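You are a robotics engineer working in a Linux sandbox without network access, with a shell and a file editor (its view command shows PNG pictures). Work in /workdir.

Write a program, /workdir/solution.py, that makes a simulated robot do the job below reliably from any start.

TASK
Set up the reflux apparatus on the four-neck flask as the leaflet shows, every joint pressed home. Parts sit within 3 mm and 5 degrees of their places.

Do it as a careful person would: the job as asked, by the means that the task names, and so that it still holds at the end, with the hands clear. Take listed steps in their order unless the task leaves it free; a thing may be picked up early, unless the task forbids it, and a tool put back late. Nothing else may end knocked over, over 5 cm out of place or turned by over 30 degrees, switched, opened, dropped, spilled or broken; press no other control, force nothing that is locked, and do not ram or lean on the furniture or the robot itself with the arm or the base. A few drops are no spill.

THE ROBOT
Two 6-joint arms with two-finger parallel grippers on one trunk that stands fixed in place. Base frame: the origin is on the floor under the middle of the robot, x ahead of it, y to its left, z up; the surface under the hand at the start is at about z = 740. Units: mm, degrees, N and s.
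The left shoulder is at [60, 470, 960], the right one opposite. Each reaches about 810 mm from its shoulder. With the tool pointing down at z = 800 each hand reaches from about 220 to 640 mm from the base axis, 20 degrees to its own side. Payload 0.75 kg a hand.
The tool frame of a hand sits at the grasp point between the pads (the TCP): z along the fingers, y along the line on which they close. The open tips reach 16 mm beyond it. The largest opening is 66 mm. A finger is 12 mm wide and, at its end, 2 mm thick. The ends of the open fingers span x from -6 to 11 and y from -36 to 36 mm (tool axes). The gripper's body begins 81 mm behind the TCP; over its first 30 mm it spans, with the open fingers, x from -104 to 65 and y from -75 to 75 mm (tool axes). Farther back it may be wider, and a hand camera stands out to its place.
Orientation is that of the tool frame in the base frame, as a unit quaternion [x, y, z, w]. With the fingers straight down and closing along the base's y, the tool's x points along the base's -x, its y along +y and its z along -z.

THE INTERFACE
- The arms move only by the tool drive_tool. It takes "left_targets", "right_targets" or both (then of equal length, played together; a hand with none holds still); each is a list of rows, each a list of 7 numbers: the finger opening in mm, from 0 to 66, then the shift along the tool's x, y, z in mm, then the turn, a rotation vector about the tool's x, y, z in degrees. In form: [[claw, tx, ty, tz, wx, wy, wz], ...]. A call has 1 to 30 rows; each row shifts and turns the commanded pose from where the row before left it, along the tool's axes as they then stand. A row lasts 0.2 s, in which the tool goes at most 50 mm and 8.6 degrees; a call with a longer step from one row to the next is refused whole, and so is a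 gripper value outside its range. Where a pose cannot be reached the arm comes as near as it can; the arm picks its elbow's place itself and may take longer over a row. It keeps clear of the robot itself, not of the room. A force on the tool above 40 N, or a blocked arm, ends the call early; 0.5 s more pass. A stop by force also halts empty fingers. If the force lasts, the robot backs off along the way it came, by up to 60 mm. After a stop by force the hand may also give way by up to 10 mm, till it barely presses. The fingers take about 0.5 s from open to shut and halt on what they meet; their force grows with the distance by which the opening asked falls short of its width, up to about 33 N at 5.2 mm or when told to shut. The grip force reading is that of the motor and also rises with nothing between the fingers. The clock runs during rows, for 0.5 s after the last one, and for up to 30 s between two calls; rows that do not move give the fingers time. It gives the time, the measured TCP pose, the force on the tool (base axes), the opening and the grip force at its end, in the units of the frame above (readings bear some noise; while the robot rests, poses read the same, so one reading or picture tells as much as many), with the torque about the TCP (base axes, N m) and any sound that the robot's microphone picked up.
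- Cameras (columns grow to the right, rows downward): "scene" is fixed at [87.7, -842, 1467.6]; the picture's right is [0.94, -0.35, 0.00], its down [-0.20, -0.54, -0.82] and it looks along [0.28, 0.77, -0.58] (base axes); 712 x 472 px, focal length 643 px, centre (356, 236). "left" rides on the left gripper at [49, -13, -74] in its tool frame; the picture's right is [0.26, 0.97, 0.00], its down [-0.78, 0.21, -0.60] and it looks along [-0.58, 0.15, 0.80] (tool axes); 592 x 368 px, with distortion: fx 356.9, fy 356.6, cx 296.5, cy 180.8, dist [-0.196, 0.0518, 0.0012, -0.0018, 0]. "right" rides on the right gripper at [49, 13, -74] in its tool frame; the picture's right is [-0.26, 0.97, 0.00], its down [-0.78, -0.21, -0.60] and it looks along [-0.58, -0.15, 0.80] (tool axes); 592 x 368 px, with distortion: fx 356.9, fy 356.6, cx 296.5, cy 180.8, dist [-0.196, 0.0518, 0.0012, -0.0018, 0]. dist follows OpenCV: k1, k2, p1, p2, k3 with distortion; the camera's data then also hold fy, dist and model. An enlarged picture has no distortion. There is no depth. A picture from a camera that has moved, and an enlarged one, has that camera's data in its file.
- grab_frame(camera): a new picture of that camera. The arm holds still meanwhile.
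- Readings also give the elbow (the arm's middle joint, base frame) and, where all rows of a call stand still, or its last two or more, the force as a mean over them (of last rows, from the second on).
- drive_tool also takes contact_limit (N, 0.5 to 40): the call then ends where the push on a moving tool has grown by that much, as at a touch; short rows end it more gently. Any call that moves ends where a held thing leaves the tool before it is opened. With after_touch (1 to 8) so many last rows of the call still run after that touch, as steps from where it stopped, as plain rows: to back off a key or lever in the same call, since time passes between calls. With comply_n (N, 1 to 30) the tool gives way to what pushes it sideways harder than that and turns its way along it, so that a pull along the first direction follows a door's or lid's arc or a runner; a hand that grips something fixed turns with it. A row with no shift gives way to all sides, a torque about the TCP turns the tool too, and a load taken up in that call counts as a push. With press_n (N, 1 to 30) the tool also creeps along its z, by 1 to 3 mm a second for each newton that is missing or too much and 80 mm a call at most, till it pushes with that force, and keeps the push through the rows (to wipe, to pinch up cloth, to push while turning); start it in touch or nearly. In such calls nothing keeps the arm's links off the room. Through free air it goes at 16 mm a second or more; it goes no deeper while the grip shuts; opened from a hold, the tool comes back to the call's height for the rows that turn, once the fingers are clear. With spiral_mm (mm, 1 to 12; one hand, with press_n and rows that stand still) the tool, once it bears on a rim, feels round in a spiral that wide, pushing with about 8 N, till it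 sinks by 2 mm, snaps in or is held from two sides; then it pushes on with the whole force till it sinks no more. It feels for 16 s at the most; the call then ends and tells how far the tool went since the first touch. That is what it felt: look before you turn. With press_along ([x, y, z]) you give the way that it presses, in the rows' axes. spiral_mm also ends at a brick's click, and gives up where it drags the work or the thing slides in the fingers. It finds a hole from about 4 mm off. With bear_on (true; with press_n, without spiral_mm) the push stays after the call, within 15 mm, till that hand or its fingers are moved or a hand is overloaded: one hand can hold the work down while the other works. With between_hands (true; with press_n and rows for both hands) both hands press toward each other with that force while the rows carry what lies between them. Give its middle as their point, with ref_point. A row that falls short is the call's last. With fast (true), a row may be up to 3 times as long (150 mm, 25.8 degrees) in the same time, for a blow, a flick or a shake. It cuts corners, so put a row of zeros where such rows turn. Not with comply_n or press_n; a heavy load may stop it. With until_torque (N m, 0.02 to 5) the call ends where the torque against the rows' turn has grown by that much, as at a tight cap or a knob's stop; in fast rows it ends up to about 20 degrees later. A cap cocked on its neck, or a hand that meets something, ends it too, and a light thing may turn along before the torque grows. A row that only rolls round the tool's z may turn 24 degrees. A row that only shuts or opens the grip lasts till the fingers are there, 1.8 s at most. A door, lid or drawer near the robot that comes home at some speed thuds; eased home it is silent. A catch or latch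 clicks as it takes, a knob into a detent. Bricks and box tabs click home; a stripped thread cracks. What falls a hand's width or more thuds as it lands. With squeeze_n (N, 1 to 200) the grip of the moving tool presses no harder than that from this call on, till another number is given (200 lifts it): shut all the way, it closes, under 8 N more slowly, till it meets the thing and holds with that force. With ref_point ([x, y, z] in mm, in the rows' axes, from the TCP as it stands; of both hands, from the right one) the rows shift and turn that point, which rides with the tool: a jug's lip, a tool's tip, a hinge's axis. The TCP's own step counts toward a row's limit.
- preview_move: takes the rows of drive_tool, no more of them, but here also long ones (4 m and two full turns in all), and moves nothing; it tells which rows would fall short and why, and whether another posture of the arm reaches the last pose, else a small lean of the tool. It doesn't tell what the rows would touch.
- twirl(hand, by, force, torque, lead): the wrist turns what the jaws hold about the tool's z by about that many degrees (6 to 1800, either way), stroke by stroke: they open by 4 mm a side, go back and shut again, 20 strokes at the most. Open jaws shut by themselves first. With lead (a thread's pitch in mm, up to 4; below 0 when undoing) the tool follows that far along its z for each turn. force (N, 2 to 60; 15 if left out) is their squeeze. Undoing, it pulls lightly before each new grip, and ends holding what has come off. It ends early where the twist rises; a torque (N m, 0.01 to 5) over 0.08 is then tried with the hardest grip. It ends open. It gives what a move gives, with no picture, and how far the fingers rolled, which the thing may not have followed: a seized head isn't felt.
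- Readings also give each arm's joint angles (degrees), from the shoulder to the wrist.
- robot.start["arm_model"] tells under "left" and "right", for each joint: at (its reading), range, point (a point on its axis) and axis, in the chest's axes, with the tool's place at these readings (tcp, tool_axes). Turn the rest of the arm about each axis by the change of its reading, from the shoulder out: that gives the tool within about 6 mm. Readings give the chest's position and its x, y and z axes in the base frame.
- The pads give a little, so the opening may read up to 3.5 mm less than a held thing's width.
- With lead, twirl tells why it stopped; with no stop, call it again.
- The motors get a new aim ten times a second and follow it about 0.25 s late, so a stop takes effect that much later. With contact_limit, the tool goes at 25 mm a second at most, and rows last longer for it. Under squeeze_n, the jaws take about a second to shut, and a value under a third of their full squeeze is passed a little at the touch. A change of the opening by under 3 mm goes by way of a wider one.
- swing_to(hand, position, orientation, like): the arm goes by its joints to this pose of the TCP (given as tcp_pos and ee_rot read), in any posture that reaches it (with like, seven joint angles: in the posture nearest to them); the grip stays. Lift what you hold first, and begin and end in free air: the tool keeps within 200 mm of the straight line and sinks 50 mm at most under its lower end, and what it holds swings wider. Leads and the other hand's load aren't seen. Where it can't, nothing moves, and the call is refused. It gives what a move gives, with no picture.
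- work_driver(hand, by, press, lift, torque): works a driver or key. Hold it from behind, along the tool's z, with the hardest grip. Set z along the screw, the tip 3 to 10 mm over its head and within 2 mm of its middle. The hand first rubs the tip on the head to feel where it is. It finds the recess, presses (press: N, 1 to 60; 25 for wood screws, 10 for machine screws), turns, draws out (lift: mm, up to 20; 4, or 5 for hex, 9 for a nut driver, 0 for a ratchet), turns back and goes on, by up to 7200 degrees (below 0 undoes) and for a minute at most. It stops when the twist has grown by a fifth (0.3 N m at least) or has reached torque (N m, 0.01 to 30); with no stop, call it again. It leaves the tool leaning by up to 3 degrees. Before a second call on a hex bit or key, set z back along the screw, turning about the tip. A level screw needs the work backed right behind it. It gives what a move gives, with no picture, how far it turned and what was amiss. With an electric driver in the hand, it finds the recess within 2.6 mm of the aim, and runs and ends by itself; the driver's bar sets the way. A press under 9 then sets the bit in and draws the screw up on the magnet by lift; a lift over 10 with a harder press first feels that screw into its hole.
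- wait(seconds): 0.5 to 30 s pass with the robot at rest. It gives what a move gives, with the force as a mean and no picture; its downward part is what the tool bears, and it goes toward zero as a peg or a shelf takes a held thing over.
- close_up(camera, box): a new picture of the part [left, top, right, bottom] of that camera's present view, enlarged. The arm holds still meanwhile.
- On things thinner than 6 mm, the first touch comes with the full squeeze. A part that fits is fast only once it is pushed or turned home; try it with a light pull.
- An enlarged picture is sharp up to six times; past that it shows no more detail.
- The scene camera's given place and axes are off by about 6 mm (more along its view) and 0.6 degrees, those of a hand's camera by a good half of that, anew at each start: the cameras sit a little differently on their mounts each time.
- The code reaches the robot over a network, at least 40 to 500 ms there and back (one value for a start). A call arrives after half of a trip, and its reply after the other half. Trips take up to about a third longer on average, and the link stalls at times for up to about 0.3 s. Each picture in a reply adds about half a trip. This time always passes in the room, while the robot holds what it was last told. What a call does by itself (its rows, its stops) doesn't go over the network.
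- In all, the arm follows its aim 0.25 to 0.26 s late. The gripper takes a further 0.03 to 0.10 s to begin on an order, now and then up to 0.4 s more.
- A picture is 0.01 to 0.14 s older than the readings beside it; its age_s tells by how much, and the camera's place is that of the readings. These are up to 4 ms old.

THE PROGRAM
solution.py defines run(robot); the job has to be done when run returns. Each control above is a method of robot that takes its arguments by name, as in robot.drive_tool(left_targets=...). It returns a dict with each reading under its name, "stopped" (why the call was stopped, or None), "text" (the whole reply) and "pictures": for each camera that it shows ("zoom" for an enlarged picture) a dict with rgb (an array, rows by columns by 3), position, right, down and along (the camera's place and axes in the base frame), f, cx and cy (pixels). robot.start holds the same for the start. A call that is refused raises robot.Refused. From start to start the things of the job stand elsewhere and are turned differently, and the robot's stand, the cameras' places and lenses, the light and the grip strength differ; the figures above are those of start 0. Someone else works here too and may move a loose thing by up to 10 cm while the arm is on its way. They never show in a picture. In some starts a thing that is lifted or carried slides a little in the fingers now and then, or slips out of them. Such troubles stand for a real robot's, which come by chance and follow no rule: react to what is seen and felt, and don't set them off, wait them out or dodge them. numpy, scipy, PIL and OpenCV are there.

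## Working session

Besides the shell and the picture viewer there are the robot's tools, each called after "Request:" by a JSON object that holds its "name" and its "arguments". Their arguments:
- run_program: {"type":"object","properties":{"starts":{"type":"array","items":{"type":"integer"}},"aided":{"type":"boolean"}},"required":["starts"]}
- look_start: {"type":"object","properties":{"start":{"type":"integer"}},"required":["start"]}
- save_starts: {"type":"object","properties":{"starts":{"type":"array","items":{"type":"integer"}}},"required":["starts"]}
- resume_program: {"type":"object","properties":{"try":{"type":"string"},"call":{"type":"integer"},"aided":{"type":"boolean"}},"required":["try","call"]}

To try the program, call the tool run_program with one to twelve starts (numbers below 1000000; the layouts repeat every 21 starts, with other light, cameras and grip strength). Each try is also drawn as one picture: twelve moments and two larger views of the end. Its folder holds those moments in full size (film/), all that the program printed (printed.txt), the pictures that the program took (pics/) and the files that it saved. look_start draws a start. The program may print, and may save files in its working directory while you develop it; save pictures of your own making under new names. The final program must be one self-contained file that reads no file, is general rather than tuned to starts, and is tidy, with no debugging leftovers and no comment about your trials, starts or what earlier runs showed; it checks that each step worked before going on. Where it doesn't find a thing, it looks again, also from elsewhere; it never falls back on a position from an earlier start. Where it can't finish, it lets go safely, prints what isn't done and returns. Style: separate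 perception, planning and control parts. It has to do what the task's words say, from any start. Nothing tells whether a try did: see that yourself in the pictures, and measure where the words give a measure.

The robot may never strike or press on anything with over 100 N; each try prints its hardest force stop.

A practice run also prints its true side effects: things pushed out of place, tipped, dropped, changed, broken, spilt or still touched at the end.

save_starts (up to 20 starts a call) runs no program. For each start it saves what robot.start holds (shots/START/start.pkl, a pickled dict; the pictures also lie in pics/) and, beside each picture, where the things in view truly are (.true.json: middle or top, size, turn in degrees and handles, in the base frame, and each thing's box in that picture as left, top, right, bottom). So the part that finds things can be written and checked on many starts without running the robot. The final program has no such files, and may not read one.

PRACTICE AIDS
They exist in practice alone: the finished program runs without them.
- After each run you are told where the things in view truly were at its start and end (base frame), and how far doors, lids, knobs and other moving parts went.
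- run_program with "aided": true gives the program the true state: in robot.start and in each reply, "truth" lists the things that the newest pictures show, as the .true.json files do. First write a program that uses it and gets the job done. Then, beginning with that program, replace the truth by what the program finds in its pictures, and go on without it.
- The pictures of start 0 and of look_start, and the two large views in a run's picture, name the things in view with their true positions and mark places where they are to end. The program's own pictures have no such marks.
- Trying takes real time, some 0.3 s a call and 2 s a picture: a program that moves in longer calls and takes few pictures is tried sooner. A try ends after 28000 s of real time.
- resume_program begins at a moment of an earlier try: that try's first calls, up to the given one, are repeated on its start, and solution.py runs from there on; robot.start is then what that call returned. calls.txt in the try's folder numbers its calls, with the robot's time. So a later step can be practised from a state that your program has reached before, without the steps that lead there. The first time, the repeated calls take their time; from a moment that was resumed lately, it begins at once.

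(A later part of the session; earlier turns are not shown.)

```bash
cd /workdir; cat src/00_head.py src/10_geometry.py src/15_shapes.py
```

```text
"""Sets up the reflux apparatus on the four-neck flask as the leaflet shows."""
import base64
import copy
import io
import itertools
import lzma
import re
from dataclasses import dataclass, field, replace
from functools import cache, cached_property

import cv2
import numpy as np
from scipy.linalg import block_diag
from scipy.spatial.transform import Rotation
# --------------------------------------------------------------------------
# Geometry
# --------------------------------------------------------------------------
X_AXIS, Y_AXIS, UP = np.eye(3)
TABLE = 740.0
HANDS = ('left', 'right')


def other(hand):
    return HANDS[hand == HANDS[0]]


def norm(v):
    return np.sqrt(np.einsum('...i,...i', v, v))


def unit(v):
    v = np.asarray(v, float)
    return v / np.maximum(norm(v), 1e-12)[..., None]


def rotation(vector):
    """Rotation matrices from rotation vectors in degrees."""
    vector = np.array(vector, float)
    return Rotation.from_rotvec(vector.reshape(-1, 3), degrees=True).as_matrix().reshape(vector.shape + (3,))


def turn_of(matrix):
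    """Rotation vectors in degrees from rotation matrices."""
    matrix = np.array(matrix)
    return Rotation.from_matrix(matrix.reshape(-1, 3, 3)).as_rotvec(degrees=True).reshape(matrix.shape[:-1])


def about(axis, degrees):
    """Rotations about coordinate axis 0, 1 or 2."""
    angle = np.radians(degrees)
    matrix = np.zeros(np.shape(angle) + (3, 3))
    i, j = (axis + 1) % 3, (axis + 2) % 3
    matrix[..., axis, axis] = 1
    matrix[..., i, i] = matrix[..., j, j] = np.cos(angle)
    matrix[..., j, i] = np.sin(angle)
    matrix[..., i, j] = -np.sin(angle)
    return matrix


def pose(matrix=np.eye(3), place=(0, 0, 0)):
    matrix, place = np.asarray(matrix, float), np.asarray(place, float)
    result = np.zeros(np.broadcast_shapes(matrix.shape[:-2], place.shape[:-1]) + (4, 4))
    result[..., :3, :3], result[..., :3, 3], result[..., 3, 3] = matrix, place, 1
    return result


def inverse(frame):
    back = np.swapaxes(frame[..., :3, :3], -1, -2)
    return pose(back, -(back @ frame[..., :3, 3:])[..., 0])


def carry(frame, points):
    """Points given in one or many frames, in the axes that the frames are given in."""
    points = np.asarray(points, float)
    if points.ndim == 1:
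        return frame[..., :3, :3] @ points + frame[..., :3, 3]
    return points @ np.swapaxes(frame[..., :3, :3], -1, -2) + frame[..., None, :3, 3]


def shifted(frame, shift):
    return pose(frame[..., :3, :3], frame[..., :3, 3] + shift)


def nudged(frame, step):
    """The frame shifted by step[:3] and turned about its origin by step[3:], in base axes."""
    return pose(rotation(step[3:]) @ frame[:3, :3], frame[:3, 3] + step[:3])


def displaced(frame, step):
    """The frame shifted by step[:3] and turned by step[3:], in its own axes."""
    step = np.asarray(step, float)
    return frame @ pose(rotation(step[..., 3:]), step[..., :3])


def gap(start, end):
    """The step that nudges the frame start onto the frame end."""
    turn = end[..., :3, :3] @ np.swapaxes(start[..., :3, :3], -1, -2)
    return np.concatenate([end[..., :3, 3] - start[..., :3, 3], turn_of(turn)], -1)


def upright(x, y, z, yaw):
    return pose(about(2, yaw), np.stack(np.broadcast_arrays(x, y, z), -1))


def heading(vector):
    return np.degrees(np.arctan2(vector[..., 1], vector[..., 0]))


def angle_between(a, b):
    return np.degrees(np.arccos(np.clip((unit(a) * unit(b)).sum(-1), -1, 1)))


def wrapped(degrees):
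    return degrees - 360 * np.round(degrees / 360)


def frame_along(origin, axis, side=(0.31, 0.52, 0.13)):
    """A frame with its z along axis and its y as near to side as can be."""
    z = unit(axis)
    x = unit(np.cross(side, z))
    return pose(np.stack([x, np.cross(z, x), z], -1), origin)


def lifted(frame, distance):
    """The frame shifted along its own z."""
    return shifted(frame, frame[..., :3, 2] * np.asarray(distance, float)[..., None])


def combinations(*choices):
    """Every combination of the choices, as one array for each."""
    return [grid.ravel() for grid in np.meshgrid(*choices, indexing='ij')]


class Solids:
    """Boxes, cones and balls. A size is: half x, y and z, taper, padding; y < 0 makes it round."""

    def __init__(self, frames=(), sizes=()):
        self.frames = np.reshape(frames, (-1, 4, 4))
        self.sizes = np.reshape(sizes, (-1, 5))

    @classmethod
    def balls(cls, centres, radii):
        return cls(pose(place=centres), np.c_[np.zeros((len(radii), 4)), radii])

    def __add__(self, other):
        return Solids(np.r_[self.frames, other.frames], np.r_[self.sizes, other.sizes])

    def at(self, frame):
        return Solids(frame @ self.frames, self.sizes)

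    def _within(self, points, radii, far):
        """Those solids that may come within far of the balls."""
        low, high = points.min(0) - radii.max() - far, points.max(0) + radii.max() + far
        extents = np.abs(self.sizes[:, :3])
        extents[:, 1] = np.where(self.sizes[:, 1] < 0, extents[:, 0], extents[:, 1])
        extents = (np.abs(self.frames[:, :3, :3]) * (extents + np.abs(self.sizes[:, 3:4]) * extents[:, 2:])[:, None]).sum(2)
        extents += self.sizes[:, 4:]
        near = ((self.frames[:, :3, 3] + extents > low) & (self.frames[:, :3, 3] - extents < high)).all(1)
        return Solids(self.frames[near], self.sizes[near])

    def distance(self, points, radii=0.0, far=50.0):
        """From balls to the nearest solid: negative inside, and far at the most."""
        flat = np.reshape(points, (-1, 3)).astype('f4')
        radii = np.broadcast_to(radii, np.shape(points)[:-1]).ravel().astype('f4')
        result = np.full(len(flat), far, 'f4')
        near = self._within(flat, radii, far) if len(flat) else self
        turns, centres = near.frames[:, :3, :3].astype('f4'), near.frames[:, :3, 3].astype('f4')
        sizes = near.sizes.astype('f4')
        bounds = norm(np.maximum(sizes[:, :3], 0)) + sizes[:, 4] + np.float32(far + 2)
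        for first in range(0, len(flat), 4000):
            some, pads = flat[first:first + 4000], radii[first:first + 4000]
            apart = (some ** 2).sum(1)[:, None] + (centres ** 2).sum(1) - 2 * some @ centres.T
            i, j = np.nonzero(apart < (bounds + pads[:, None]) ** 2)
            x, y, z = np.einsum('nk,nkl->ln', some[i] - centres[j], turns[j])
            wide, deep, high, taper, pad = sizes[j].T
            over = np.where(deep < 0, np.hypot(x, y) - taper * z, np.abs(x)) - wide
            over = np.array([over, np.where(deep < 0, -far, np.abs(y) - deep), np.abs(z) - high])
            outside = np.sqrt((np.maximum(over, 0) ** 2).sum(0))
            np.minimum.at(result, first + i, outside + np.minimum(over.max(0), 0) - pad - pads[i])
        return result.reshape(np.shape(points)[:-1])
# --------------------------------------------------------------------------
# The things of the job: their sizes, and what the leaflet asks
# --------------------------------------------------------------------------
class Shape:
    """A rigid thing's solids, its visible edges and the marks by which it is recognised."""

    SPACING = 2.5

    def __init__(self, name):
        self.name = name
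        self.solids = Solids()
        self.creases = np.zeros((0, 6))     # point, direction
        self.flanks = np.zeros((0, 9))      # point on the axis, axis, radius, taper, side
        self.balls = np.zeros((0, 4))       # centre, radius
        self.marks, self.sockets, self.grips = [], {}, []
        self.length, self.depth, self.middle, self.foot = 0.0, 0.0, 0.0, ''

    def _steps(self, length):
        count = int(np.clip(length / self.SPACING, 3, 40))
        return (np.arange(count) + 0.5) / count

    def ring(self, z, radius, frame=pose()):
        turns = about(2, 360 * self._steps(6 * radius))
        points = carry(frame, radius * turns[..., 0] + z * UP)
        self.creases = np.r_[self.creases, np.c_[points, turns[..., 1] @ frame[:3, :3].T]]
        return self

    def line(self, start, end):
        points = start + (end - start) * (0.05 + 0.9 * self._steps(norm(end - start))[:, None])
        self.creases = np.r_[self.creases, np.c_[points, np.broadcast_to(unit(end - start), points.shape)]]
        return self

    def tube(self, low, high, radius, top_radius=None, rims='', flanks=True, frame=pose()):
        """A cylinder or cone along the frame's z; rims names its sharp ends, 'l'ow or 'h'igh."""
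        top_radius = top_radius or radius
        taper, mean = (top_radius - radius) / (high - low), (radius + top_radius) / 2
        self.solids += Solids(lifted(frame, (low + high) / 2), (mean, -1, (high - low) / 2, taper, 0))
        inset = min(0.5 * mean, (high - low) / 2)
        for z in np.linspace(low + inset, high - inset, int((high - low) / max(mean, 6)) + 1):
            self.balls = np.r_[self.balls, [[*carry(frame, z * UP), radius + taper * (z - low)]]]
        for rise, side in itertools.product((high - low) * self._steps(high - low), (1, -1) * flanks):
            flank = [*carry(frame, (low + rise) * UP), *frame[:3, 2], radius + taper * rise, taper, side]
            self.flanks = np.r_[self.flanks, [flank]]
        for end in rims:
            self.ring(*((low, radius) if end == 'l' else (high, top_radius)), frame)
        return self

    def block(self, low, high, edges='all', frame=pose()):
        """A box; edges is 'all', 'top' or 'none'."""
        low, high = np.array(low, float), np.array(high, float)
        self.solids += Solids(frame @ pose(place=(low + high) / 2), (*(high - low) / 2, 0, 0))
        corners = np.array(list(itertools.product(*zip(low, high))))
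        self.balls = np.r_[self.balls, np.c_[carry(frame, corners), np.ones(8)]]
        for a, b in itertools.combinations(corners, 2):
            if (a != b).sum() == 1 and (edges == 'all' or edges == 'top' and a[2] == b[2] == high[2]):
                self.line(carry(frame, a), carry(frame, b))
        return self

    def mark(self, label, *points):
        """Marks at the given points, or at the given heights on the axis."""
        for point in points:
            self.marks.append((f'{self.name} {label}', np.array(point if np.ndim(point) else point * UP, float)))
        return self

    @cached_property
    def mark_points(self):
        return np.array([point for _, point in self.marks])

    @cached_property
    def mark_labels(self):
        return np.array([LABELS.index(label) for label, _ in self.marks])

    def socket(self, name, mouth, large=False):
        """A ground socket whose mouth is the frame's origin, opening along its z."""
        self.sockets[name] = mouth
        length, low, high, rim = (18, 16.3, 17.8, 18.2) if large else (22, 10.9, 11.9, 13)
        self.tube(-length, -2.5, low, high, frame=mouth)
        return self.tube(-2.5, 0, rim, rims='lh', flanks=False, frame=mouth)

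    def outline(self, eye):
        """Points on the edges that an eye at this place would see, and the edges' directions."""
        centre, axis = self.flanks[:, :3], self.flanks[:, 3:6]
        radius, taper, side = self.flanks[:, 6:].T[..., None]
        height = ((eye - centre) * axis).sum(1, keepdims=True)
        across = eye - centre - height * axis
        cosine = (radius + taper * height) / np.maximum(norm(across), 1e-6)[:, None]
        seen = np.abs(cosine[:, 0]) < 0.9
        out = unit(across) * cosine + side * np.cross(axis, unit(across)) * np.sqrt(np.abs(1 - cosine ** 2))
        return (np.r_[self.creases[:, :3], (centre + radius * out)[seen]],
                np.r_[self.creases[:, 3:], unit(axis + taper * out)[seen]])


def part(name, length, depth, middle, grips, foot='small cone'):
    """A part: the origin is its tip and z its axis. A grip is a stretch: low, high, radius."""
    shape = Shape(name)
    shape.length, shape.depth, shape.middle, shape.grips, shape.foot = length, depth, middle, grips, foot
    return shape.mark('tip', 0).mark('top', length)


def build_parts():
    sideways = pose(about(0, -90))
    cone = (0, 26, 8.7)
    septum = part('septum', 42, 26, 25, [(28, 42, 12.6), cone]).mark('neck', 27)
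    septum.tube(0, 28, 7.8, 9.7, 'l').tube(28, 41, 12.6, rims='lh')

    stopper = part('stopper', 44, 26, 26, [(29, 44, 12.6), cone]).mark('neck', 27)
    stopper.tube(0, 26.5, 7.8, 9.6, 'lh').tube(26.5, 28.7, 11.1, rims='l', flanks=False)
    stopper.tube(28.7, 43.5, 12.9, rims='lh')

    adapter = part('adapter', 58, 26, 32, [(41, 58, 12), cone]).mark('neck', 27)
    adapter.tube(0, 26.5, 7.8, 9.6, 'l').tube(26.5, 40.8, 11.1, rims='l').tube(40.8, 58, 12, rims='lh')
    adapter.ring(58, 5.7).sockets['top'] = pose(place=58 * UP)

    drier = part('drying tube', 86, 26, 50, [(44, 77, 13.5), cone]).mark('neck', 27).mark('beads', 60)
    drier.tube(0, 26.5, 7.8, 9.6, 'lh').tube(26.5, 44.4, 9, flanks=False).tube(44.4, 76.9, 13.5)
    drier.tube(76.9, 85, 11.9, 9.9, 'h', flanks=False)

    funnel = part('funnel', 181, 26, 95, [(84, 145, 16), (159, 178, 11.4), cone]).mark('neck', 27)
    funnel.mark('cock', 48.2).mark('handle', (0, 20, 48.2)).mark('foot', 82).mark('shoulder', 145)
    funnel.tube(0, 26.5, 7.8, 9.6, 'lh').tube(26.5, 58, 5, flanks=False).tube(58, 82, 5, 16).tube(82, 145, 16)
    funnel.tube(145, 159, 16, 10, flanks=False).socket('top', pose(place=181 * UP))
    funnel.tube(-13.9, 13.9, 6.3, rims='lh', frame=shifted(sideways, 48.2 * UP))
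    funnel.block((-11.5, 17, 45.7), (11.5, 22.5, 50.7))

    condenser = part('condenser', 189, 32, 95, [(54, 152, 17), (167, 186, 11.4), (0, 32, 13.6)], 'large cone')
    condenser.mark('neck', 33).mark('foot', 66.8).mark('shoulder', 142.6)
    condenser.mark('barb', (0, 33, 66.8), (0, 33, 142.6))
    condenser.tube(0, 32.2, 12.5, 14.7, 'lh').tube(32.2, 52, 14, flanks=False).tube(52, 152, 16.9, rims='h')
    condenser.tube(152, 167, 16, 10, flanks=False).socket('top', pose(place=189 * UP))
    for height in (66.8, 142.6):
        condenser.tube(18, 36.8, 3.5, rims='h', frame=shifted(sideways, height * UP))

    thermometer = part('thermometer', 207, 138, 110, [(153, 206, 3.5), (60, 137, 3.5)], 'bulb')
    thermometer.mark('stem', 80).mark('collar', 145).tube(0, 8, 3.5, flanks=False).tube(8, 138, 3.5)
    thermometer.tube(138, 152, 6.3, rims='lh').tube(152, 206.4, 3.5, rims='h')
    return {shape.name: shape for shape in (adapter, septum, condenser, funnel, drier, stopper, thermometer)}


def build_stand():
    """The flask on its stand: the origin lies on the table under the flask, x points to the rod."""
    stand, rod = Shape('stand'), pose(place=(85.1, 0, 0))
    stand.block((-61.4, -69.6, 0), (108.7, 69.6, 12), 'top').tube(12, 55.5, 53, rims='h')
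    stand.solids += Solids.balls([(0, 0, 65), (85.1, -22, 129)], [41.6, 11])
    stand.tube(12, 235.4, 5.9, rims='h', frame=rod).block((-12.2, -12.2, 117.1), (12.2, 12.2, 140.5), frame=rod)
    stand.tube(20, 73, 4.5, frame=pose(about(1, 90), 128.8 * UP)).tube(124.2, 133.5, 19.4, rims='lh')
    stand.tube(100, 141, 16, flanks=False).socket('centre', pose(place=159 * UP), large=True)
    for name, bearing in (('left', 90), ('front', 180), ('right', 270)):
        mouth = pose(about(2, bearing)) @ pose(about(1, 28), (49.1, 0, 145)) @ pose(about(2, -bearing))
        stand.socket(name, mouth).tube(-50, -22, 10, flanks=False, frame=mouth).mark('side', mouth[:3, 3])
    stand.mark('mouth', 159).mark('clamp', 129).mark('liquid', 65).mark('rod', (85.1, 0, 235.4))
    return stand.mark('boss', (85.1, 0, 129)).mark('corner', *itertools.product((-61.4, 108.7), (-69.6, 69.6), [12]))


def build_furniture():
    def cup(shape, label, y, top, radius, rim):
        place = pose(place=(0, y, 0))
        shape.tube(16, top - 2, radius, frame=place).tube(top - 2, top, rim, rims='h', flanks=False, frame=place)
        shape.ring(top, radius - 1.8, place).mark(label, (0, y, top)).sockets[y] = lifted(place, top)

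    holder, rack = Shape('holder'), Shape('rack')
    for shape in (holder, rack):
        shape.block((-45, -115, 0), (45, 115, 16), 'top')
    for y in (-84, -28, 28, 84):
        cup(rack, 'outer cup' if abs(y) > 50 else 'inner cup', y, 39, 11.2, 13.1)
    cup(holder, 'small cup', -75, 39, 11.2, 13.1)
    cup(holder, 'large cup', 75, 44.7, 16.2, 18.1)
    holder.tube(16, 85, 7.3, rims='h').mark('tube', 85).sockets['tube'] = pose(place=85 * UP)

    leaflet = Shape('leaflet').block((0, -210, 0), (8, 210, 299), 'none', pose(about(1, 27.5), (-96, 0, 0)))
    leaflet.block((-80, -210, 0), (97, 210, 6), 'none').block((42, -210, 0), (97, 210, 265), 'none')
    for label, y in (('left', 210), ('right', -210)):
        leaflet.mark(label + ' foot', (-96, y, 0)).mark(label + ' head', (42, y, 265))
    return {shape.name: shape for shape in (build_stand(), holder, rack, leaflet)}


PARTS, FURNITURE = build_parts(), build_furniture()
SHAPES = {**PARTS, **FURNITURE}
LABELS = sorted({label for shape in SHAPES.values() for label, _ in shape.marks}) + ['clutter', 'tray']
# Where the floors of the cups lie that take each kind of foot.
CUPS = {'small cone': [('holder', (0, -75, 16)), *(('rack', (0, y, 16)) for y in (-84, -28, 28, 84))],
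        'large cone': [('holder', (0, 75, 16))], 'bulb': [('holder', (0, 0, 16))]}

# The leaflet's steps: each part with the thing and the socket that take it.
STEPS = [{'adapter': ('stand', 'right'), 'septum': ('stand', 'front')},
         {'condenser': ('stand', 'centre'), 'funnel': ('stand', 'left')},
         {'drying tube': ('condenser', 'top'), 'stopper': ('funnel', 'top'), 'thermometer': ('adapter', 'top')}]
SEATS = {name: seat for step in STEPS for name, seat in step.items()}
# Turns in the socket that point the hose barbs to the rod and the stopcock to the front.
FACINGS = {'condenser': -90.0, 'funnel': 90.0}
```

```bash
cd /workdir; cat src/20_kinematics.py src/22_body.py src/30_pictures.py src/32_marks.py
```

```text
def stated_tool(reply, hand):
    return pose(Rotation.from_quat(reply[hand + '_ee_rot']).as_matrix(), reply[hand + '_tcp_pos'])


class Kinematics:
    """One arm's geometry. A posture is six joint readings in degrees, signed as on the right arm."""

    def __init__(self, start, hand):
        model = start['arm_model'][hand]
        chest = pose(np.transpose(start['chest axes']), start['chest position'])
        used = [0, 1, 3, 4, 5, 6]
        self.signs = np.array([-1, 1, 1, -1, 1, -1]) if hand == 'left' else np.ones(6)
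        points = carry(chest, np.array(model['point'])[used])
        self.shoulder, elbow, wrist = points[1], points[2], points[4]
        self.upper, self.fore = norm(elbow - self.shoulder), norm(wrist - elbow)
        self.hand = norm(carry(chest, model['tcp']) - wrist)
        self.crank = np.degrees(np.arctan2(60, 300))
        self.low, self.high = np.array(model['range'], float)[used].T
        self.base, self.offset = pose(place=self.shoulder), np.zeros(6)

    def corrected(self, base_error, offset):
        """The same arm with its base displaced and its joints' readings off by so much."""
        other = copy.copy(self)
        other.base, other.offset = displaced(self.base, base_error), offset
        return other

    def read(self, reply, hand):
        """The posture in a reply, made finer by the tool's pose."""
        coarse = np.array(reply[hand + '_joint angles'])[[0, 1, 3, 4, 5, 6]] * self.signs
        fine = self.nearest(stated_tool(reply, hand), coarse)
        return fine if np.abs(fine - coarse).max() < 0.6 else coarse

    def chain(self, q):
        """The elbow's and the wrist's places and the tool's pose."""
        q = q + self.offset
        waist = self.base[..., :3, :3] @ about(2, q[..., 0])
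        elbow = self.base[..., :3, 3] + self.upper * (waist @ about(1, q[..., 1] + self.crank))[..., 2]
        forearm = waist @ about(1, q[..., 1] + q[..., 2])
        wrist = elbow + self.fore * forearm[..., 2]
        tool = forearm @ about(2, q[..., 3]) @ about(1, q[..., 4]) @ about(2, q[..., 5])
        return elbow, wrist, pose(tool, wrist + self.hand * tool[..., 2])

    def forward(self, q):
        return self.chain(q)[2]

    def postures(self, tool):
        """Both wrist postures for tool poses, shape (..., 2, 6); NaN out of reach."""
        tool = inverse(self.base) @ tool
        reach = tool[..., :3, 3] - self.hand * tool[..., :3, 2]
        span = norm(reach)
        with np.errstate(invalid='ignore'):
            lift = np.arccos((self.upper ** 2 + span ** 2 - self.fore ** 2) / (2 * self.upper * span))
            bend = np.arccos((span ** 2 - self.upper ** 2 - self.fore ** 2) / (2 * self.upper * self.fore))
        q0 = heading(reach)
        q1 = np.degrees(np.arctan2(norm(reach[..., :2]), reach[..., 2]) - lift) - self.crank
        q2 = np.degrees(bend) + self.crank
        rest = np.swapaxes(about(2, q0) @ about(1, q1 + q2), -1, -2) @ tool[..., :3, :3]
        q3 = heading(rest[..., 2])
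        q4 = np.degrees(np.arctan2(norm(rest[..., :2, 2]), rest[..., 2, 2]))
        q5 = np.degrees(np.arctan2(rest[..., 2, 1], -rest[..., 2, 0]))
        both = [np.stack([q0, q1, q2, q3, q4, q5], -1), np.stack([q0, q1, q2, q3 + 180, -q4, q5 + 180], -1)]
        return wrapped(np.stack(both, -2) - self.offset)

    def nearest(self, tool, q):
        """The postures for tool poses that continue q, whatever the joints' ranges."""
        q = np.asarray(q, float)[..., None, :]
        options = q + wrapped(self.postures(tool) - q)
        second = norm(options[..., 1, :] - q[..., 0, :]) < norm(options[..., 0, :] - q[..., 0, :])
        return np.where(second[..., None], options[..., 1, :], options[..., 0, :])

    def room(self, q):
        """Degrees left to the nearest end of a joint's range; negative out of reach."""
        stretch = np.array([0, 0, 22, 0, 0, 0])
        return np.nan_to_num(np.minimum(q - self.low - stretch, self.high - q).min(-1), nan=-99)

    def loads(self, q):
        """Torques of the arm's own weight on its joints, in N m."""
        elbow, wrist, tool = self.chain(q)
        side = about(2, q[..., 0])[..., 1]
        pitch = (tool[..., :3, :3] @ about(2, -q[..., 5]))[..., 1]
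        axes = [UP, side, side, unit(wrist - elbow), pitch, tool[..., :3, 2]]
        pivots = [self.shoulder, self.shoulder, elbow, wrist, wrist, wrist]
        links = [(1, 0.8, (self.shoulder + elbow) / 2), (2, 0.7, (elbow + wrist) / 2),
                 (5, 0.9, carry(tool, (-15, 0, -100)))]
        return np.stack([sum(mass * (np.cross(middle - pivots[j], -0.0098 * UP) * axes[j]).sum(-1)
                             for last, mass, middle in links if j <= last) for j in range(6)], -1)
PLATFORM = Solids(pose(place=(-130, 0, TABLE)), (300, 700, 98, 0, 0))
TABLETOP = Solids(pose(place=(500, 0, TABLE - 300)), (1500, 1500, 300, 0, 0))


def hand_balls(hand, opening):
    """Balls that cover a gripper, in its tool frame: centre, radius, extra margin."""
    finger = [(14, 4.2, 1.2, 2), (9, 5, 2, 2.8), (3, 6, 3, 3.8), (-5, 7, 4.5, 5), (-16, 8, 7, 7),
              (-29, 9.5, 10, 9), (-44, 12, 13, 11), (-60, 11, 14, 11)]
    balls = [(x * spread, side * out, z, radius, min(3, max(0, -z / 15)))
             for z, spread, out, radius in finger for side in (1, -1) for x in ((-1, 0, 1) if z > 5 else (-1, 1))]
    balls += [(x, y, -83, 18, 6) for x in (-7, 7) for y in np.linspace(-62, 62, 6)]
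    balls += [(32, 0, -85, 14, 5), (52, 13 if hand == 'right' else -13, -82, 17, 5), (-48, 0, -115, 20, 6),
              (-75, 0, -111, 29, 7), (-98, 0, -111, 29, 7)]
    balls = np.array(balls + [(-5, 0, z, 35, 7) for z in (-118, -145, -172)], float)
    return balls + np.multiply.outer(opening, np.outer(np.sign(balls[:, 1]) * (balls[:, 2] > -70), (0, 0.5, 0, 0, 0)))


def hand_gaps(hand, tools, openings, solids, far):
    """From each ball of a gripper to the solids, margins taken off; tools has one more axis than openings."""
    balls = hand_balls(hand, openings)[..., None, :, :]
    return solids.distance(carry(tools, balls[..., :3]), balls[..., 3] + balls[..., 4], far)


def finger_solids(hand, opening):
    """The fingers as they hide things from their own camera."""
    balls = hand_balls(hand, opening)
    balls = balls[balls[:, 2] > -70]
    return Solids.balls(balls[:, :3], balls[:, 3] + 1.5)


def link_balls(kinematics, q):
    """The tool's pose, and balls that cover the forearm and the upper arm: centres and radius."""
    elbow, wrist, tool = kinematics.chain(q)
    share = np.linspace(0, 1, 8)[:-1, None]
    fore = wrist[..., None, :] + share * (elbow - wrist)[..., None, :]
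    upper = elbow[..., None, :] + share * (kinematics.shoulder - elbow)[..., None, :]
    return tool, np.concatenate([fore, upper], -2), 40.0


def arm_solids(kinematics, hand, q, opening, margin=1.0):
    """An arm as it stands in the way of something else."""
    tool, links, radius = link_balls(kinematics, q)
    balls = hand_balls(hand, opening)
    column = Solids(pose(place=kinematics.shoulder - 90 * UP), (85, -1, 135, 0, 0))
    return column + Solids.balls(np.r_[carry(tool, balls[:, :3]), links],
                                 np.r_[balls[:, 3] + margin * balls[:, 4], np.full(len(links), radius + margin * 12)])
# --------------------------------------------------------------------------
# Perception: pictures
# --------------------------------------------------------------------------
class Picture:
    """A picture with its lens. Points and rays are in the camera's frame; a ray is (x / z, y / z)."""

    def __init__(self, camera, data):
        self.camera, self.rgb = camera, data['rgb']
        self.size = np.array(self.rgb.shape[1::-1])
        self.focal = np.array([data['f'], data.get('fy', data['f'])])
        self.centre = np.array([data['cx'], data['cy']])
        self.lens = np.array(data.get('dist', np.zeros(5)), float)
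        axes = np.column_stack([data['right'], data['down'], data['along']])
        self.stated = pose(Rotation.from_matrix(axes).as_matrix(), data['position'])

    def _bend(self, rays):
        k1, k2, p1, p2, _ = self.lens
        x, y, square = rays[..., 0], rays[..., 1], (rays ** 2).sum(-1)
        skew = np.stack([2 * p1 * x * y + p2 * (square + 2 * x * x), 2 * p2 * x * y + p1 * (square + 2 * y * y)], -1)
        return rays * (k1 * square + k2 * square ** 2)[..., None] + skew

    def pixels(self, points):
        rays = points[..., :2] / np.maximum(points[..., 2:], 1e-3)
        return (rays + self._bend(np.clip(rays, -1.3, 1.3))) * self.focal + self.centre

    def rays(self, pixels):
        rays = bent = (pixels - self.centre) / self.focal
        for _ in range(12):
            rays = bent - self._bend(rays)
        return rays

    def shows(self, points, border=0.0):
        pixels = self.pixels(points)
        return (points[..., 2] > 20) & ((pixels > border) & (pixels < self.size - border)).all(-1)

    @cached_property
    def tones(self):
        """Smoothed colours on a scale on which the grain is even."""
        return 22 * np.sqrt(cv2.GaussianBlur(self.rgb.astype('f4'), (0, 0), 0.7) + 10)

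    def edges_near(self, pixels, along, reach):
        """The best edge within reach across each given pixel and direction, and its weight."""
        across = along[:, ::-1] * [1, -1]
        count = int(2 * reach.max()) + 3
        steps = np.arange(-count, count + 1) / 2
        grid = (pixels - 0.5)[:, None, None] + across[:, None, None] * steps[:, None, None]
        grid = (grid + along[:, None, None] * [[-1.5], [0], [1.5]]).reshape(len(pixels), -1, 2).astype('f4')
        tones = cv2.remap(self.tones, grid, None, cv2.INTER_LINEAR, borderMode=cv2.BORDER_REPLICATE)
        tones = tones.reshape(len(pixels), -1, 3, 3).mean(2)
        slope = norm(tones[:, 2:] - tones[:, :-2]) / np.sqrt(3)
        before, here, after = slope[:, :-2], slope[:, 1:-1], slope[:, 2:]
        share = steps[2:-2] / reach[:, None]
        merit = ((here > before) & (here >= after) & (np.abs(share) <= 1)) * np.minimum(here, 15)
        best = np.arange(len(pixels)), (merit * np.exp(-1.4 * share ** 2)).argmax(1)
        bend = np.minimum(before[best] - 2 * here[best] + after[best], -1e-6)
        offset = steps[2:-2][best[1]] + np.clip((before[best] - after[best]) / bend / 4, -0.5, 0.5)
        return pixels + offset[:, None] * across, np.clip((merit[best] - 1.5) / 5, 0, 1)


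def in_sight(points, eye, screens, clear=0.0):
    """Whether an eye sees points past the solids; what lies within clear of a point hides nothing."""
    way = norm(eye - points)[:, None]
    steps = np.c_[np.tile(0.7 * np.arange(1, 21) ** 2, (len(way), 1)), way - np.arange(30, 115, 7)]
    passed = points[:, None] + unit(eye - points)[:, None] * steps[..., None]
    return ~((screens.distance(passed, far=1.0) < -0.15) & (steps > clear) & (steps < way - 25)).any(1)


def visible_outline(picture, eye, shape, frame, screens):
    """Points on a thing's edges that a picture shows, and their directions, in the thing's frame."""
    relative = inverse(eye) @ frame
    points, directions = shape.outline(inverse(relative)[:3, 3])
    shown = picture.shows(carry(relative, points), 5)
    shown[shown] = in_sight(carry(frame, points[shown]), eye[:3, 3], screens)
    return points[shown], directions[shown]


def edge_lines(picture, relative, points, directions, reach):
    """Finds a thing's edges within reach mm. A line holds a point of the thing, and the normal,
    the offset and the weight of the line of rays on which that point was seen."""
    seen = carry(relative, points)
    ahead = seen + 0.1 * directions @ relative[:3, :3].T
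    pixels, scale = picture.pixels(seen), picture.focal[0] / seen[:, 2]
    reach = np.maximum(reach * scale, 1.5)
    found, weight = picture.edges_near(pixels, unit(picture.pixels(ahead) - pixels), reach)
    weight /= 1 + (norm(found - pixels) / (0.35 * reach)) ** 2
    weight *= picture.focal[0] ** 2 / (10 * (0.5 ** 2 + (0.15 * scale) ** 2))
    normals = unit(ahead[:, :2] / ahead[:, 2:] - seen[:, :2] / seen[:, 2:])[:, ::-1] * [1, -1]
    return np.c_[points, normals, (picture.rays(found) * normals).sum(1), weight]
# --------------------------------------------------------------------------
# Perception: marks
# --------------------------------------------------------------------------
class MarkFinder:
    """A small convolutional network that gives each label's likelihood in each cell of 4 x 4 pixels."""

    LEVELS = (1.0, 0.5)     # reductions at which a picture is searched
    COARSEST = 0.5          # pixels for each mm, from which on a mark is found
    FINEST = 2.4            # pixels for each mm, up to which a level serves

    def __init__(self):
        packed = np.load(io.BytesIO(lzma.decompress(base64.b85decode(''.join(NETWORK.split())))))
        arrays = [packed[name] for name in packed.files]
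        self.layers = [(weights * scales.astype('f4'), bias.astype('f4'))
                       for weights, (scales, bias) in zip(arrays[::2], arrays[1::2])]

    def _likelihoods(self, rgb):
        layers = iter(self.layers)

        def convolve(x):
            weights, bias = next(layers)
            size = len(weights)
            padded = np.pad(x, [(size // 2, size // 2)] * 2 + [(0, 0)])
            return bias + sum(padded[i:i + x.shape[0], j:j + x.shape[1]] @ weights[i, j]
                              for i in range(size) for j in range(size))

        def layer(x):
            return convolve(np.maximum(x, 0))

        def fold(x, k):
            rows, columns = x.shape[0] // k, x.shape[1] // k
            return x.reshape(rows, k, columns, -1).swapaxes(1, 2).reshape(rows, columns, -1)

        def unfold(x):
            return x.reshape(*x.shape[:2], 2, -1).swapaxes(1, 2).reshape(2 * x.shape[0], 2 * x.shape[1], -1)

        rgb = np.pad(rgb, [(0, -rgb.shape[0] % 32), (0, -rgb.shape[1] % 32), (0, 0)], constant_values=100)
        x = convolve(fold(0.35 * (np.sqrt(rgb.astype('f4')) - 10), 4))
        x, finer = x + layer(x), []
        for _ in range(3):
            finer.append(x)
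            x = layer(fold(x, 2))
            x = x + layer(x)
            x = x + layer(x)
        while finer:
            x = finer.pop() + unfold(layer(x))
            x = x + layer(x)
        return 1 / (1 + np.exp(-np.clip(layer(layer(x)), -20, 20)))

    def find(self, picture):
        found, near = [], np.arange(-2, 3)
        for level in self.LEVELS:
            chance = self._likelihoods(cv2.resize(picture.rgb, None, fx=level, fy=level, interpolation=cv2.INTER_AREA))
            row, column, label = np.nonzero((chance > 0.2) & (chance == cv2.dilate(chance, np.ones((3, 3), 'u1'))))
            around = np.pad(chance, [(2, 2), (2, 2), (0, 0)])[
                row[:, None, None] + 2 + near[:, None], column[:, None, None] + 2 + near, label[:, None, None]] ** 2
            cells = np.c_[column, row] + np.c_[around.sum(1) @ near, around.sum(2) @ near] / around.sum((1, 2))[:, None]
            rays = picture.rays((cells + 0.5) * 4 / level)
            found.append(np.c_[label, rays, chance[row, column, label], np.full(len(label), level)])
        found = np.concatenate(found)
        return Marks(found[:, 0].astype(int), found[:, 1:3], found[:, 3], found[:, 4], picture.focal[0])


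@dataclass
class Marks:
    """The marks that were found in one picture."""
    labels: np.ndarray
    rays: np.ndarray
    scores: np.ndarray
    levels: np.ndarray
    focal: float

    def merits(self, shape, relative, slack):
        """How well each found mark fits each mark of a thing, whose place is slack mm in doubt."""
        seen = carry(relative, shape.mark_points)[..., None, :]
        scale = self.focal / np.maximum(seen[..., 2], 1e-3)
        serves = self.levels == np.where(scale > MarkFinder.FINEST, *MarkFinder.LEVELS[::-1])
        apart = norm(seen[..., :2] * (scale / self.focal)[..., None] - self.rays) * self.focal
        apart /= np.hypot(3 / self.levels, np.reshape(slack, (-1, 1)) * scale)
        fits = serves & (shape.mark_labels[:, None] == self.labels) & (apart < 3) & (seen[..., 2] > 30)
        merits = fits * self.scores / (1 + apart ** 2)
        return merits * (merits >= merits.max(-2, keepdims=True))

    def lines(self, shape, relative, slack):
        """Two lines, as for edges, through each mark that fits the thing."""
        merits = self.merits(shape, relative, slack)
        mark, found = np.nonzero(merits > np.maximum(merits.max(1, keepdims=True, initial=0) - 1e-9, 0))
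        weights = merits[mark, found] * (self.focal * self.levels[found] / 1.3) ** 2
        return np.concatenate([np.c_[shape.mark_points[mark], np.tile(normal, (len(mark), 1)),
                                     self.rays[found] @ normal, weights] for normal in np.eye(2)])

    def sights(self, label, eye):
        """Directions, in base axes, in which an eye found a label, and their scores."""
        chosen = self.labels == label
        return unit(np.c_[self.rays[chosen], np.ones(chosen.sum())] @ eye[:3, :3].T), self.scores[chosen]


@dataclass
class View:
    """A picture with its marks, and both arms' postures and openings when it was taken."""
    picture: Picture
    marks: Marks
    postures: dict
    openings: dict
```

```bash
cd /workdir; cat src/35_world.py src/37_search.py src/38_watch.py
```

```text
# --------------------------------------------------------------------------
# Perception: where everything is
# --------------------------------------------------------------------------
class World:
    """One joint estimate, with its covariance, of the arms' errors, the cameras' places and the things' poses.

    Each has a slot of six numbers. Those of a thing displace its anchor, which is a frame in base
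    axes, or in the tool's axes while a hand holds the thing.
    """

    ARM_SPREADS = {'base': (5, 2.5, 1.2, 0.3, 0.35, 0.1), 'joints': (1, 0.6, 0.6, 2.7, 2.2, 2.7),
                   'camera': (2.8, 2.8, 4, 0.3, 0.3, 0.3)}
    SCENE_SPREAD = (5, 5, 9, 0.5, 0.5, 0.5)
    SHAKE = (0.3, 0.3, 0.3, 0.06, 0.06, 0.06)       # of one picture's viewpoint
    MISFIT = (0.2, 0.2, 0.2, 0.2, 0.2, 0.3)         # of a shape's fit in one picture
    MARK_ROUNDS = (1.5, 0.8, 0.4, 0.2, 0.1, 0)      # shares of the doubt within which marks are paired
    EDGE_ROUNDS = (2.0, 1.6, 1.2, 1.0)              # mm within which edges are sought

    def __init__(self, start):
        self.nominal = {hand: Kinematics(start, hand) for hand in HANDS}
        keys = [*itertools.product(HANDS, self.ARM_SPREADS), 'scene', *SHAPES]
        self.slots = {key: np.arange(6 * i, 6 * i + 6) for i, key in enumerate(keys)}
        self.mean, self.covariance = np.zeros(6 * len(keys)), np.eye(6 * len(keys))
        self.cameras = {name: Picture(name, data).stated for name, data in start['pictures'].items()}
        for hand in HANDS:
            self.cameras[hand] = inverse(stated_tool(start, hand)) @ self.cameras[hand]
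        self.restart()

    def restart(self):
        self.anchors, self.holders, self.clutter = {}, {}, Solids()
        self.spreads = np.ones(len(self.mean))
        self._reset('scene', self.SCENE_SPREAD)
        for hand, (kind, spread) in itertools.product(HANDS, self.ARM_SPREADS.items()):
            self._reset((hand, kind), spread)

    def widen(self):
        """Keeps the estimate but gives up the trust in it, so that the same views can be used again."""
        self.covariance = np.diag(self.spreads ** 2)

    def _reset(self, key, spread):
        slot = self.slots[key]
        self.mean[slot] = self.covariance[slot] = self.covariance[:, slot] = 0
        self.spreads[slot], self.covariance[slot, slot] = spread, np.square(spread)

    def put(self, name, anchor, spread, holder=None):
        """Starts a thing's estimate afresh; the spread is in mm and degrees along its own axes."""
        self.anchors[name], self.holders[name] = anchor, holder
        self._reset(name, spread)

    def loosen(self, key, spread, pivot=pose()):
        """Allows for a change by the spread: for a thing, along and about the axes of a pivot in its frame."""
        axes = pivot[:3, :3]
        move = np.block([[axes, np.radians(np.cross(pivot[:3, 3], axes.T).T)], [0 * axes, axes]]) * spread
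        self.covariance[np.ix_(self.slots[key], self.slots[key])] += move @ move.T

    def forget(self, name):
        self.anchors.pop(name, None)
        self.holders.pop(name, None)

    def _values(self, key, state):
        return (self.mean if state is None else state)[..., self.slots[key]]

    def kinematics(self, hand, state=None):
        return self.nominal[hand].corrected(self._values((hand, 'base'), state), self._values((hand, 'joints'), state))

    def mount(self, hand, state=None):
        return displaced(self.cameras[hand], self._values((hand, 'camera'), state))

    def eye(self, camera, postures, state=None):
        if camera == 'scene':
            return displaced(self.cameras[camera], self._values(camera, state))
        return self.kinematics(camera, state).forward(postures[camera]) @ self.mount(camera, state)

    def local(self, name, state=None):
        """A thing's frame in the axes of its anchor."""
        return displaced(self.anchors[name], self._values(name, state))

    def frame(self, name, postures=None, state=None):
        hand = self.holders[name]
        local = self.local(name, state)
        return self.kinematics(hand, state).forward(postures[hand]) @ local if hand else local

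    def doubt(self, function):
        """The covariance of a function of the state."""
        values = function(self.mean + 0.01 * np.eye(len(self.mean) + 1)[:, 1:])
        slopes = 100 * (values[1:] - values[0])
        return slopes.T @ self.covariance @ slopes

    def solids(self, postures, without=()):
        return sum((SHAPES[name].solids.at(self.frame(name, postures)) for name in self.anchors if name not in without),
                   self.clutter)

    def screens(self, camera, postures, openings, without=()):
        """Whatever can hide something from a camera."""
        solids = self.solids(postures, without)
        for hand in HANDS:
            if hand == camera:
                solids += finger_solids(hand, openings[hand]).at(self.kinematics(hand).forward(postures[hand]))
            else:
                solids += arm_solids(self.kinematics(hand), hand, postures[hand], openings[hand], margin=0)
        return solids

    def _sightings(self, views, names, state):
        """Each view with each thing, the thing's pose in the camera, and that pose's slopes by the state."""
        states = state + 0.01 * np.eye(len(state) + 1)[:, 1:]
        for i, view in enumerate(views):
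            shake = states[:, len(self.mean) + 6 * i:][:, :6]
            eyes = displaced(self.eye(view.picture.camera, view.postures, states), shake)
            for name in names:
                if view.picture.shows(carry(inverse(eyes[0]) @ self.frame(name, view.postures, state),
                                            SHAPES[name].mark_points), -40).any():
                    relative = inverse(eyes) @ self.frame(name, view.postures, states)
                    step = 100 * (inverse(relative[0]) @ relative[1:] - np.eye(4))
                    slopes = np.c_[step[:, :3, 3], np.degrees(step[:, [2, 0, 1], [1, 2, 0]])].T
                    yield (i, name), eyes[0], relative[0], slopes

    def _pull(self, lines, relative):
        """The normal equations by which lines displace a thing, weakened by the misfit."""
        seen, normals = carry(relative, lines[:, :3]), lines[:, 3:5]
        offsets = (normals * seen[:, :2]).sum(1) / seen[:, 2]
        push = np.c_[normals, -offsets] / seen[:, 2:] @ relative[:3, :3]
        slopes = np.c_[push, np.radians(np.cross(lines[:, :3], push))]
        weighted = slopes.T * lines[:, 6]
        normal = weighted @ slopes
        weaken = np.linalg.inv(np.eye(6) + normal * np.square(self.MISFIT))
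        return weaken @ normal, weaken @ weighted @ (lines[:, 5] - offsets)

    @staticmethod
    def _mark_doubts(shape, covariance):
        """By how many mm a thing's marks may lie off, for a covariance of its pose."""
        levers = np.radians(np.cross(np.eye(3), shape.mark_points[:, None]))
        slopes = np.concatenate([np.broadcast_to(np.eye(3), levers.shape), levers], 1)
        return np.sqrt(np.einsum('nik,ij,njk->n', slopes, covariance, slopes))

    def absorb(self, views, edges=True, names=None):
        """Corrects the estimate by the marks, and then by the edges, that these views show."""
        prior = np.r_[self.mean, np.zeros(6 * len(views))]
        covariance = block_diag(self.covariance, np.diag(np.tile(np.square(self.SHAKE), len(views))))
        information, state, doubts, outlines = np.linalg.inv(covariance), prior, {}, {}
        for share, reach in [(share, 0) for share in self.MARK_ROUNDS] + [(0, r) for r in self.EDGE_ROUNDS * edges]:
            normal, pull = information.copy(), information @ (prior - state)
            for key, eye, relative, slopes in self._sightings(views, names or self.anchors, state):
                view, shape = views[key[0]], SHAPES[key[1]]
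                if key not in doubts:
                    doubts[key] = self._mark_doubts(shape, slopes @ covariance @ slopes.T)
                lines = view.marks.lines(shape, relative, share * doubts[key])
                if reach and len(lines) >= 4:
                    if key not in outlines:
                        screens = self.screens(view.picture.camera, view.postures, view.openings)
                        outlines[key] = visible_outline(view.picture, eye, shape, eye @ relative, screens)
                    if len(outlines[key][0]):
                        lines = np.r_[lines, edge_lines(view.picture, relative, *outlines[key], reach)]
                weight, force = self._pull(lines, relative)
                normal += slopes.T @ (weight + weight.T) / 2 @ slopes
                pull += slopes.T @ force
            state = state + np.linalg.solve(normal, pull)
            self.mean = state[:len(self.mean)].copy()
        covariance = np.linalg.inv(normal)[:len(self.mean), :len(self.mean)]
        self.covariance = (covariance + covariance.T) / 2

    def fit(self, name, views):
        """Corrects one thing alone, by views from which all else has been learnt before."""
        trial, slot = copy.copy(self), self.slots[name]
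        trial.absorb(views, names=[name])
        self.mean[slot], self.covariance[np.ix_(slot, slot)] = trial.mean[slot], trial.covariance[np.ix_(slot, slot)]

    def vagueness(self, name):
        """By how many mm a thing's marks may lie off, as seen from the stand."""
        def points(states):
            return carry(inverse(self.frame('stand', state=states)) @ self.local(name, states), SHAPES[name].mark_points)

        return np.sqrt(np.diag(self.doubt(lambda states: points(states).reshape(len(states), -1))).max())

    def evidence(self, name, view):
        """How many of a thing's marks a view should show, how many it does, and how many lie elsewhere."""
        shape, camera = SHAPES[name], view.picture.camera
        eye, frame = self.eye(camera, view.postures), self.frame(name, view.postures)
        seen = carry(inverse(eye) @ frame, shape.mark_points)
        due = view.picture.shows(seen, 6) & (view.marks.focal > MarkFinder.COARSEST * seen[:, 2])
        screens = self.screens(camera, view.postures, view.openings, without=[name])
        due &= in_sight(carry(frame, shape.mark_points), eye[:3, 3], screens, clear=3)
        shown = view.marks.merits(shape, inverse(eye) @ frame, 1.0).max(1, initial=0) > 0.2
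        strong = np.isin(shape.mark_labels, view.marks.labels[view.marks.scores > 0.6])
        return (due | shown).sum(), shown.sum(), (strong & ~shown).sum()
class Search:
    """Finds things anew from the marks in some views."""

    def __init__(self, world, views):
        self.world, self.views = world, views
        self.eyes = [world.eye(view.picture.camera, view.postures) for view in views]

    def _sights(self, label):
        """The eyes, directions and scores of all sights of a label."""
        rows = [np.zeros((0, 7))]
        for view, eye in zip(self.views, self.eyes):
            directions, scores = view.marks.sights(label, eye)
            rows.append(np.c_[np.tile(eye[:3, 3], (len(scores), 1)), directions, scores])
        rows = np.concatenate(rows)
        rows = rows[np.argsort(-rows[:, 6])[:60]]
        return rows[:, :3], rows[:, 3:6], rows[:, 6]

    @staticmethod
    def _distinct(points, scores, apart, most):
        kept = []
        for i in np.argsort(-scores):
            x, y, z = points[i]
            if 150 < x < 800 and abs(y) < 900 and TABLE - 25 < z < 1400 and len(kept) < most:
                kept += [i] * all(norm(points[i] - points[j]) > apart for j in kept)
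        return points[kept]

    def at_height(self, label, height, most=8):
        """Where sights of a label come down to a height."""
        eyes, directions, scores = self._sights(label)
        ways = (height - eyes[:, 2]) / np.minimum(directions[:, 2], -1e-3)
        return self._distinct(eyes + ways[:, None] * directions, scores * (ways > 0), 6, most)

    def crossings(self, label, slack, apart=6, most=5):
        """Where sights of a label from different eyes meet."""
        eyes, directions, scores = self._sights(label)
        a, b = np.triu_indices(len(eyes), 1)
        normals, between = np.cross(directions[a], directions[b]), eyes[b] - eyes[a]
        sines = np.maximum(norm(normals), 1e-6)
        ways = (np.cross(between, directions[b]) * normals).sum(1) / sines ** 2
        misses = (between * normals).sum(1) / sines
        points = eyes[a] + ways[:, None] * directions[a] + unit(normals) * misses[:, None] / 2
        good = (sines > 0.12) & (ways > 50) & (np.abs(misses) < 2 * slack + 2)
        points = points[good]
        passes = norm(np.cross(points[:, None] - eyes, directions)) / (slack + 1)
        return self._distinct(points, (scores / (1 + passes ** 2)).sum(1) + sines[good], apart, most)

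    def _standing_frames(self, shape):
        places = [self.at_height(label, TABLE + point[2]) for label, point in zip(shape.mark_labels, shape.mark_points)]
        for (here, a), (there, b) in itertools.combinations(zip(places, shape.mark_points), 2):
            length = norm((b - a)[:2])
            for first, second in itertools.product(here, there):
                if length > 45 and abs(norm((second - first)[:2]) - length) < 6 + 0.1 * length:
                    turn = about(2, heading(second - first) - heading(b - a))
                    yield pose(turn, (first + second - turn @ (a + b)) / 2)

    def _free_frames(self, shape, slack):
        central = [(self.crossings(label, slack), point[2]) for label, point in
                   zip(shape.mark_labels, shape.mark_points) if not point[:2].any()]
        rolls = np.arange(0, 360, 15) if shape.name in FACINGS else [0]
        for (here, a), (there, b) in itertools.combinations(central, 2):
            for first, second in itertools.product(here, there):
                if abs(norm(second - first) - abs(b - a)) < 3 + 2 * slack:
                    frame = frame_along((first + second) / 2, (second - first) * np.sign(b - a))
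                    yield from lifted(frame, -(a + b) / 2) @ pose(about(2, rolls))

    def locate(self, name, slack):
        """The frame that fits a thing's marks best, or None."""
        shape = SHAPES[name]
        frames = np.reshape([*(self._free_frames(shape, slack) if name in PARTS else self._standing_frames(shape))],
                            (-1, 4, 4))
        if name != 'stand':
            aside = np.abs(frames[:, 1, 3] - self.world.frame('stand')[1, 3])
            frames = frames[(aside < 300) & (frames[:, 0, 0] > 0.9) if name == 'leaflet' else aside < 520]
        if not len(frames):
            return None
        support = np.array([np.concatenate([view.marks.merits(shape, inverse(eye) @ some, slack).max(2, initial=0).sum(1)
                                            for some in np.array_split(frames, len(frames) // 100 + 1)])
                            for view, eye in zip(self.views, self.eyes)])
        best = support.sum(0).argmax()
        return frames[best] if support[:, best].sum() > (2.2 if name in PARTS else 1.5) else None

    def hints(self, name):
        """Places at which single sights suggest a thing."""
        places = [self.at_height(label, TABLE + 0.7 * point[2] + 5, 2)
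                  for label, point in zip(SHAPES[name].mark_labels, SHAPES[name].mark_points)]
        places = np.concatenate(places)
        return self._distinct(places, (norm(places[:, None] - places) < 80).sum(1), 100, 3)

    def clutter(self, postures):
        """Solids for the things nearby that are not of the job."""
        known, solids = self.world.solids(postures), Solids()
        tray = [(place, 88, 15) for place in self.at_height(LABELS.index('tray'), TABLE + 14)]
        others = [(place, 42, max(place[2] - TABLE, 15)) for place in self.crossings(LABELS.index('clutter'), 5, 25, 14)]
        for place, radius, height in tray + others:
            if height < 100 and known.distance(place, far=80) > 55:
                solids += Solids(upright(*place[:2], TABLE + height, 0), (radius, -1, height, 0, 0))
        return solids
class Watch:
    """Takes pictures, and keeps the world's estimate in step with them."""

    SCALE = 2.3                                 # pixels for each mm that an enlarged picture should have
    CREEP = (0.03, 0.03, 0.03, 0.06, 0.06, 0.06)    # degrees by which the joints' errors differ between postures
    FOUND = {True: (4, 4, 4, 4, 4, 12), False: (6, 6, 0.5, 0.1, 0.1, 3)}    # spread of a part, or of furniture

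    def __init__(self, body):
        start = body.robot.start
        self.body, self.world, self.finder = body, World(start), MarkFinder()
        self.lenses = {camera: Picture(camera, data) for camera, data in start['pictures'].items()}

    @property
    def postures(self):
        return {hand: arm.q for hand, arm in self.body.arms.items()}

    def _view(self, picture):
        openings = {hand: arm.width for hand, arm in self.body.arms.items()}
        return View(picture, self.finder.find(picture), self.postures, openings)

    def first_views(self):
        return [self._view(picture) for picture in self.lenses.values()]

    def _box(self, camera, points, margin):
        """The part of a camera's view that holds the points and is worth enlarging, or None."""
        lens, seen = self.lenses[camera], carry(inverse(self.world.eye(camera, self.postures)), points)
        pixels, scale = np.clip(lens.pixels(seen), 0, lens.size), lens.focal[0] / max(seen[:, 2].mean(), 1)
        zoom = min(*lens.size / (np.ptp(pixels, axis=0) + 2 * margin * scale), self.SCALE / scale, 6)
        half = lens.size / zoom / 2
        middle = np.clip((pixels.min(0) + pixels.max(0)) / 2, half, lens.size - half)
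        return [float(edge) for edge in (*middle - half, *middle + half)] if zoom > 1.25 else None

    def take(self, camera, points=None, margin=30.0):
        """A view from a camera, enlarged about the points if any are given."""
        box = None if points is None else self._box(camera, points, margin)
        if box:
            return self._view(Picture(camera, self.body.call('close_up', camera=camera, box=box)['pictures']['zoom']))
        return self._view(Picture(camera, self.body.call('grab_frame', camera=camera)['pictures'][camera]))

    def marks_of(self, *names):
        return np.concatenate([carry(self.world.frame(name, self.postures), SHAPES[name].mark_points) for name in names])

    def overview(self):
        """Enlarged views of the whole work place from the scene camera."""
        middle = self.world.frame('stand')[1, 3] if 'stand' in self.world.anchors else -50
        bands = [np.transpose(combinations((260, 600), middle + np.array(span), (TABLE, TABLE + 150)))
                 for span in ((-330, -100), (-130, 100), (80, 380))]
        return [self.take('scene', corners, 0) for corners in bands]

    def absorb(self, views):
        for hand in HANDS:
            self.world.loosen((hand, 'joints'), self.CREEP)
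        self.world.absorb(views)

    def evidence(self, name, views):
        return sum((np.array(self.world.evidence(name, view)) for view in views), np.zeros(3))

    def confirms(self, name, views):
        """Whether the views show a thing where it is thought to be."""
        due, shown, stray = self.evidence(name, views)
        return shown >= 2 and shown > 0.3 * due and shown >= stray

    def denies(self, name, views):
        """Whether the views show that a thing is not where it is thought to be."""
        due, shown, stray = self.evidence(name, views)
        return stray >= 2 + 2 * shown or (due >= 5 and shown == 0)

    def settles(self, name, views):
        """Whether the views leave no doubt about where a thing is."""
        if name not in self.world.anchors:
            return False
        counts = np.array([self.world.evidence(name, view) for view in views])
        due, shown, _ = counts.sum(0)
        return name in FURNITURE or ((counts[:, 1] >= 3).sum() >= 2 and shown > 0.55 * due and self.world.vagueness(name) < 1.5)

    def _place(self, name, views, slack):
        frame = Search(self.world, views).locate(name, slack)
        if frame is not None:
            self.world.put(name, frame, np.array(self.FOUND[name in PARTS]) * (slack / 4) ** 0.7)
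        return frame is not None

    def recognise(self, name, views):
        """Places a thing afresh by the views, or else forgets it."""
        self.world.forget(name)
        if self._place(name, views, 3.0):
            self.world.fit(name, views)
            if not self.confirms(name, views):
                self.world.forget(name)

    def take_stock(self, views):
        """Starts the estimate afresh from views of the whole work place, whose cameras are still in doubt."""
        world = self.world
        world.restart()
        for names, slack, edges in ((['stand'], 16.0, False), (SHAPES, 8.0, False), (SHAPES, 4.0, True)):
            world.widen()
            for name in names:
                if name not in world.anchors:
                    self._place(name, views, slack)
            if 'stand' not in world.anchors:
                return
            world.absorb(views, edges)
            for name in [name for name in world.anchors if name != 'stand' and not self.confirms(name, views)]:
                world.forget(name)
        world.clutter = Search(world, views).clutter(self.postures)
```

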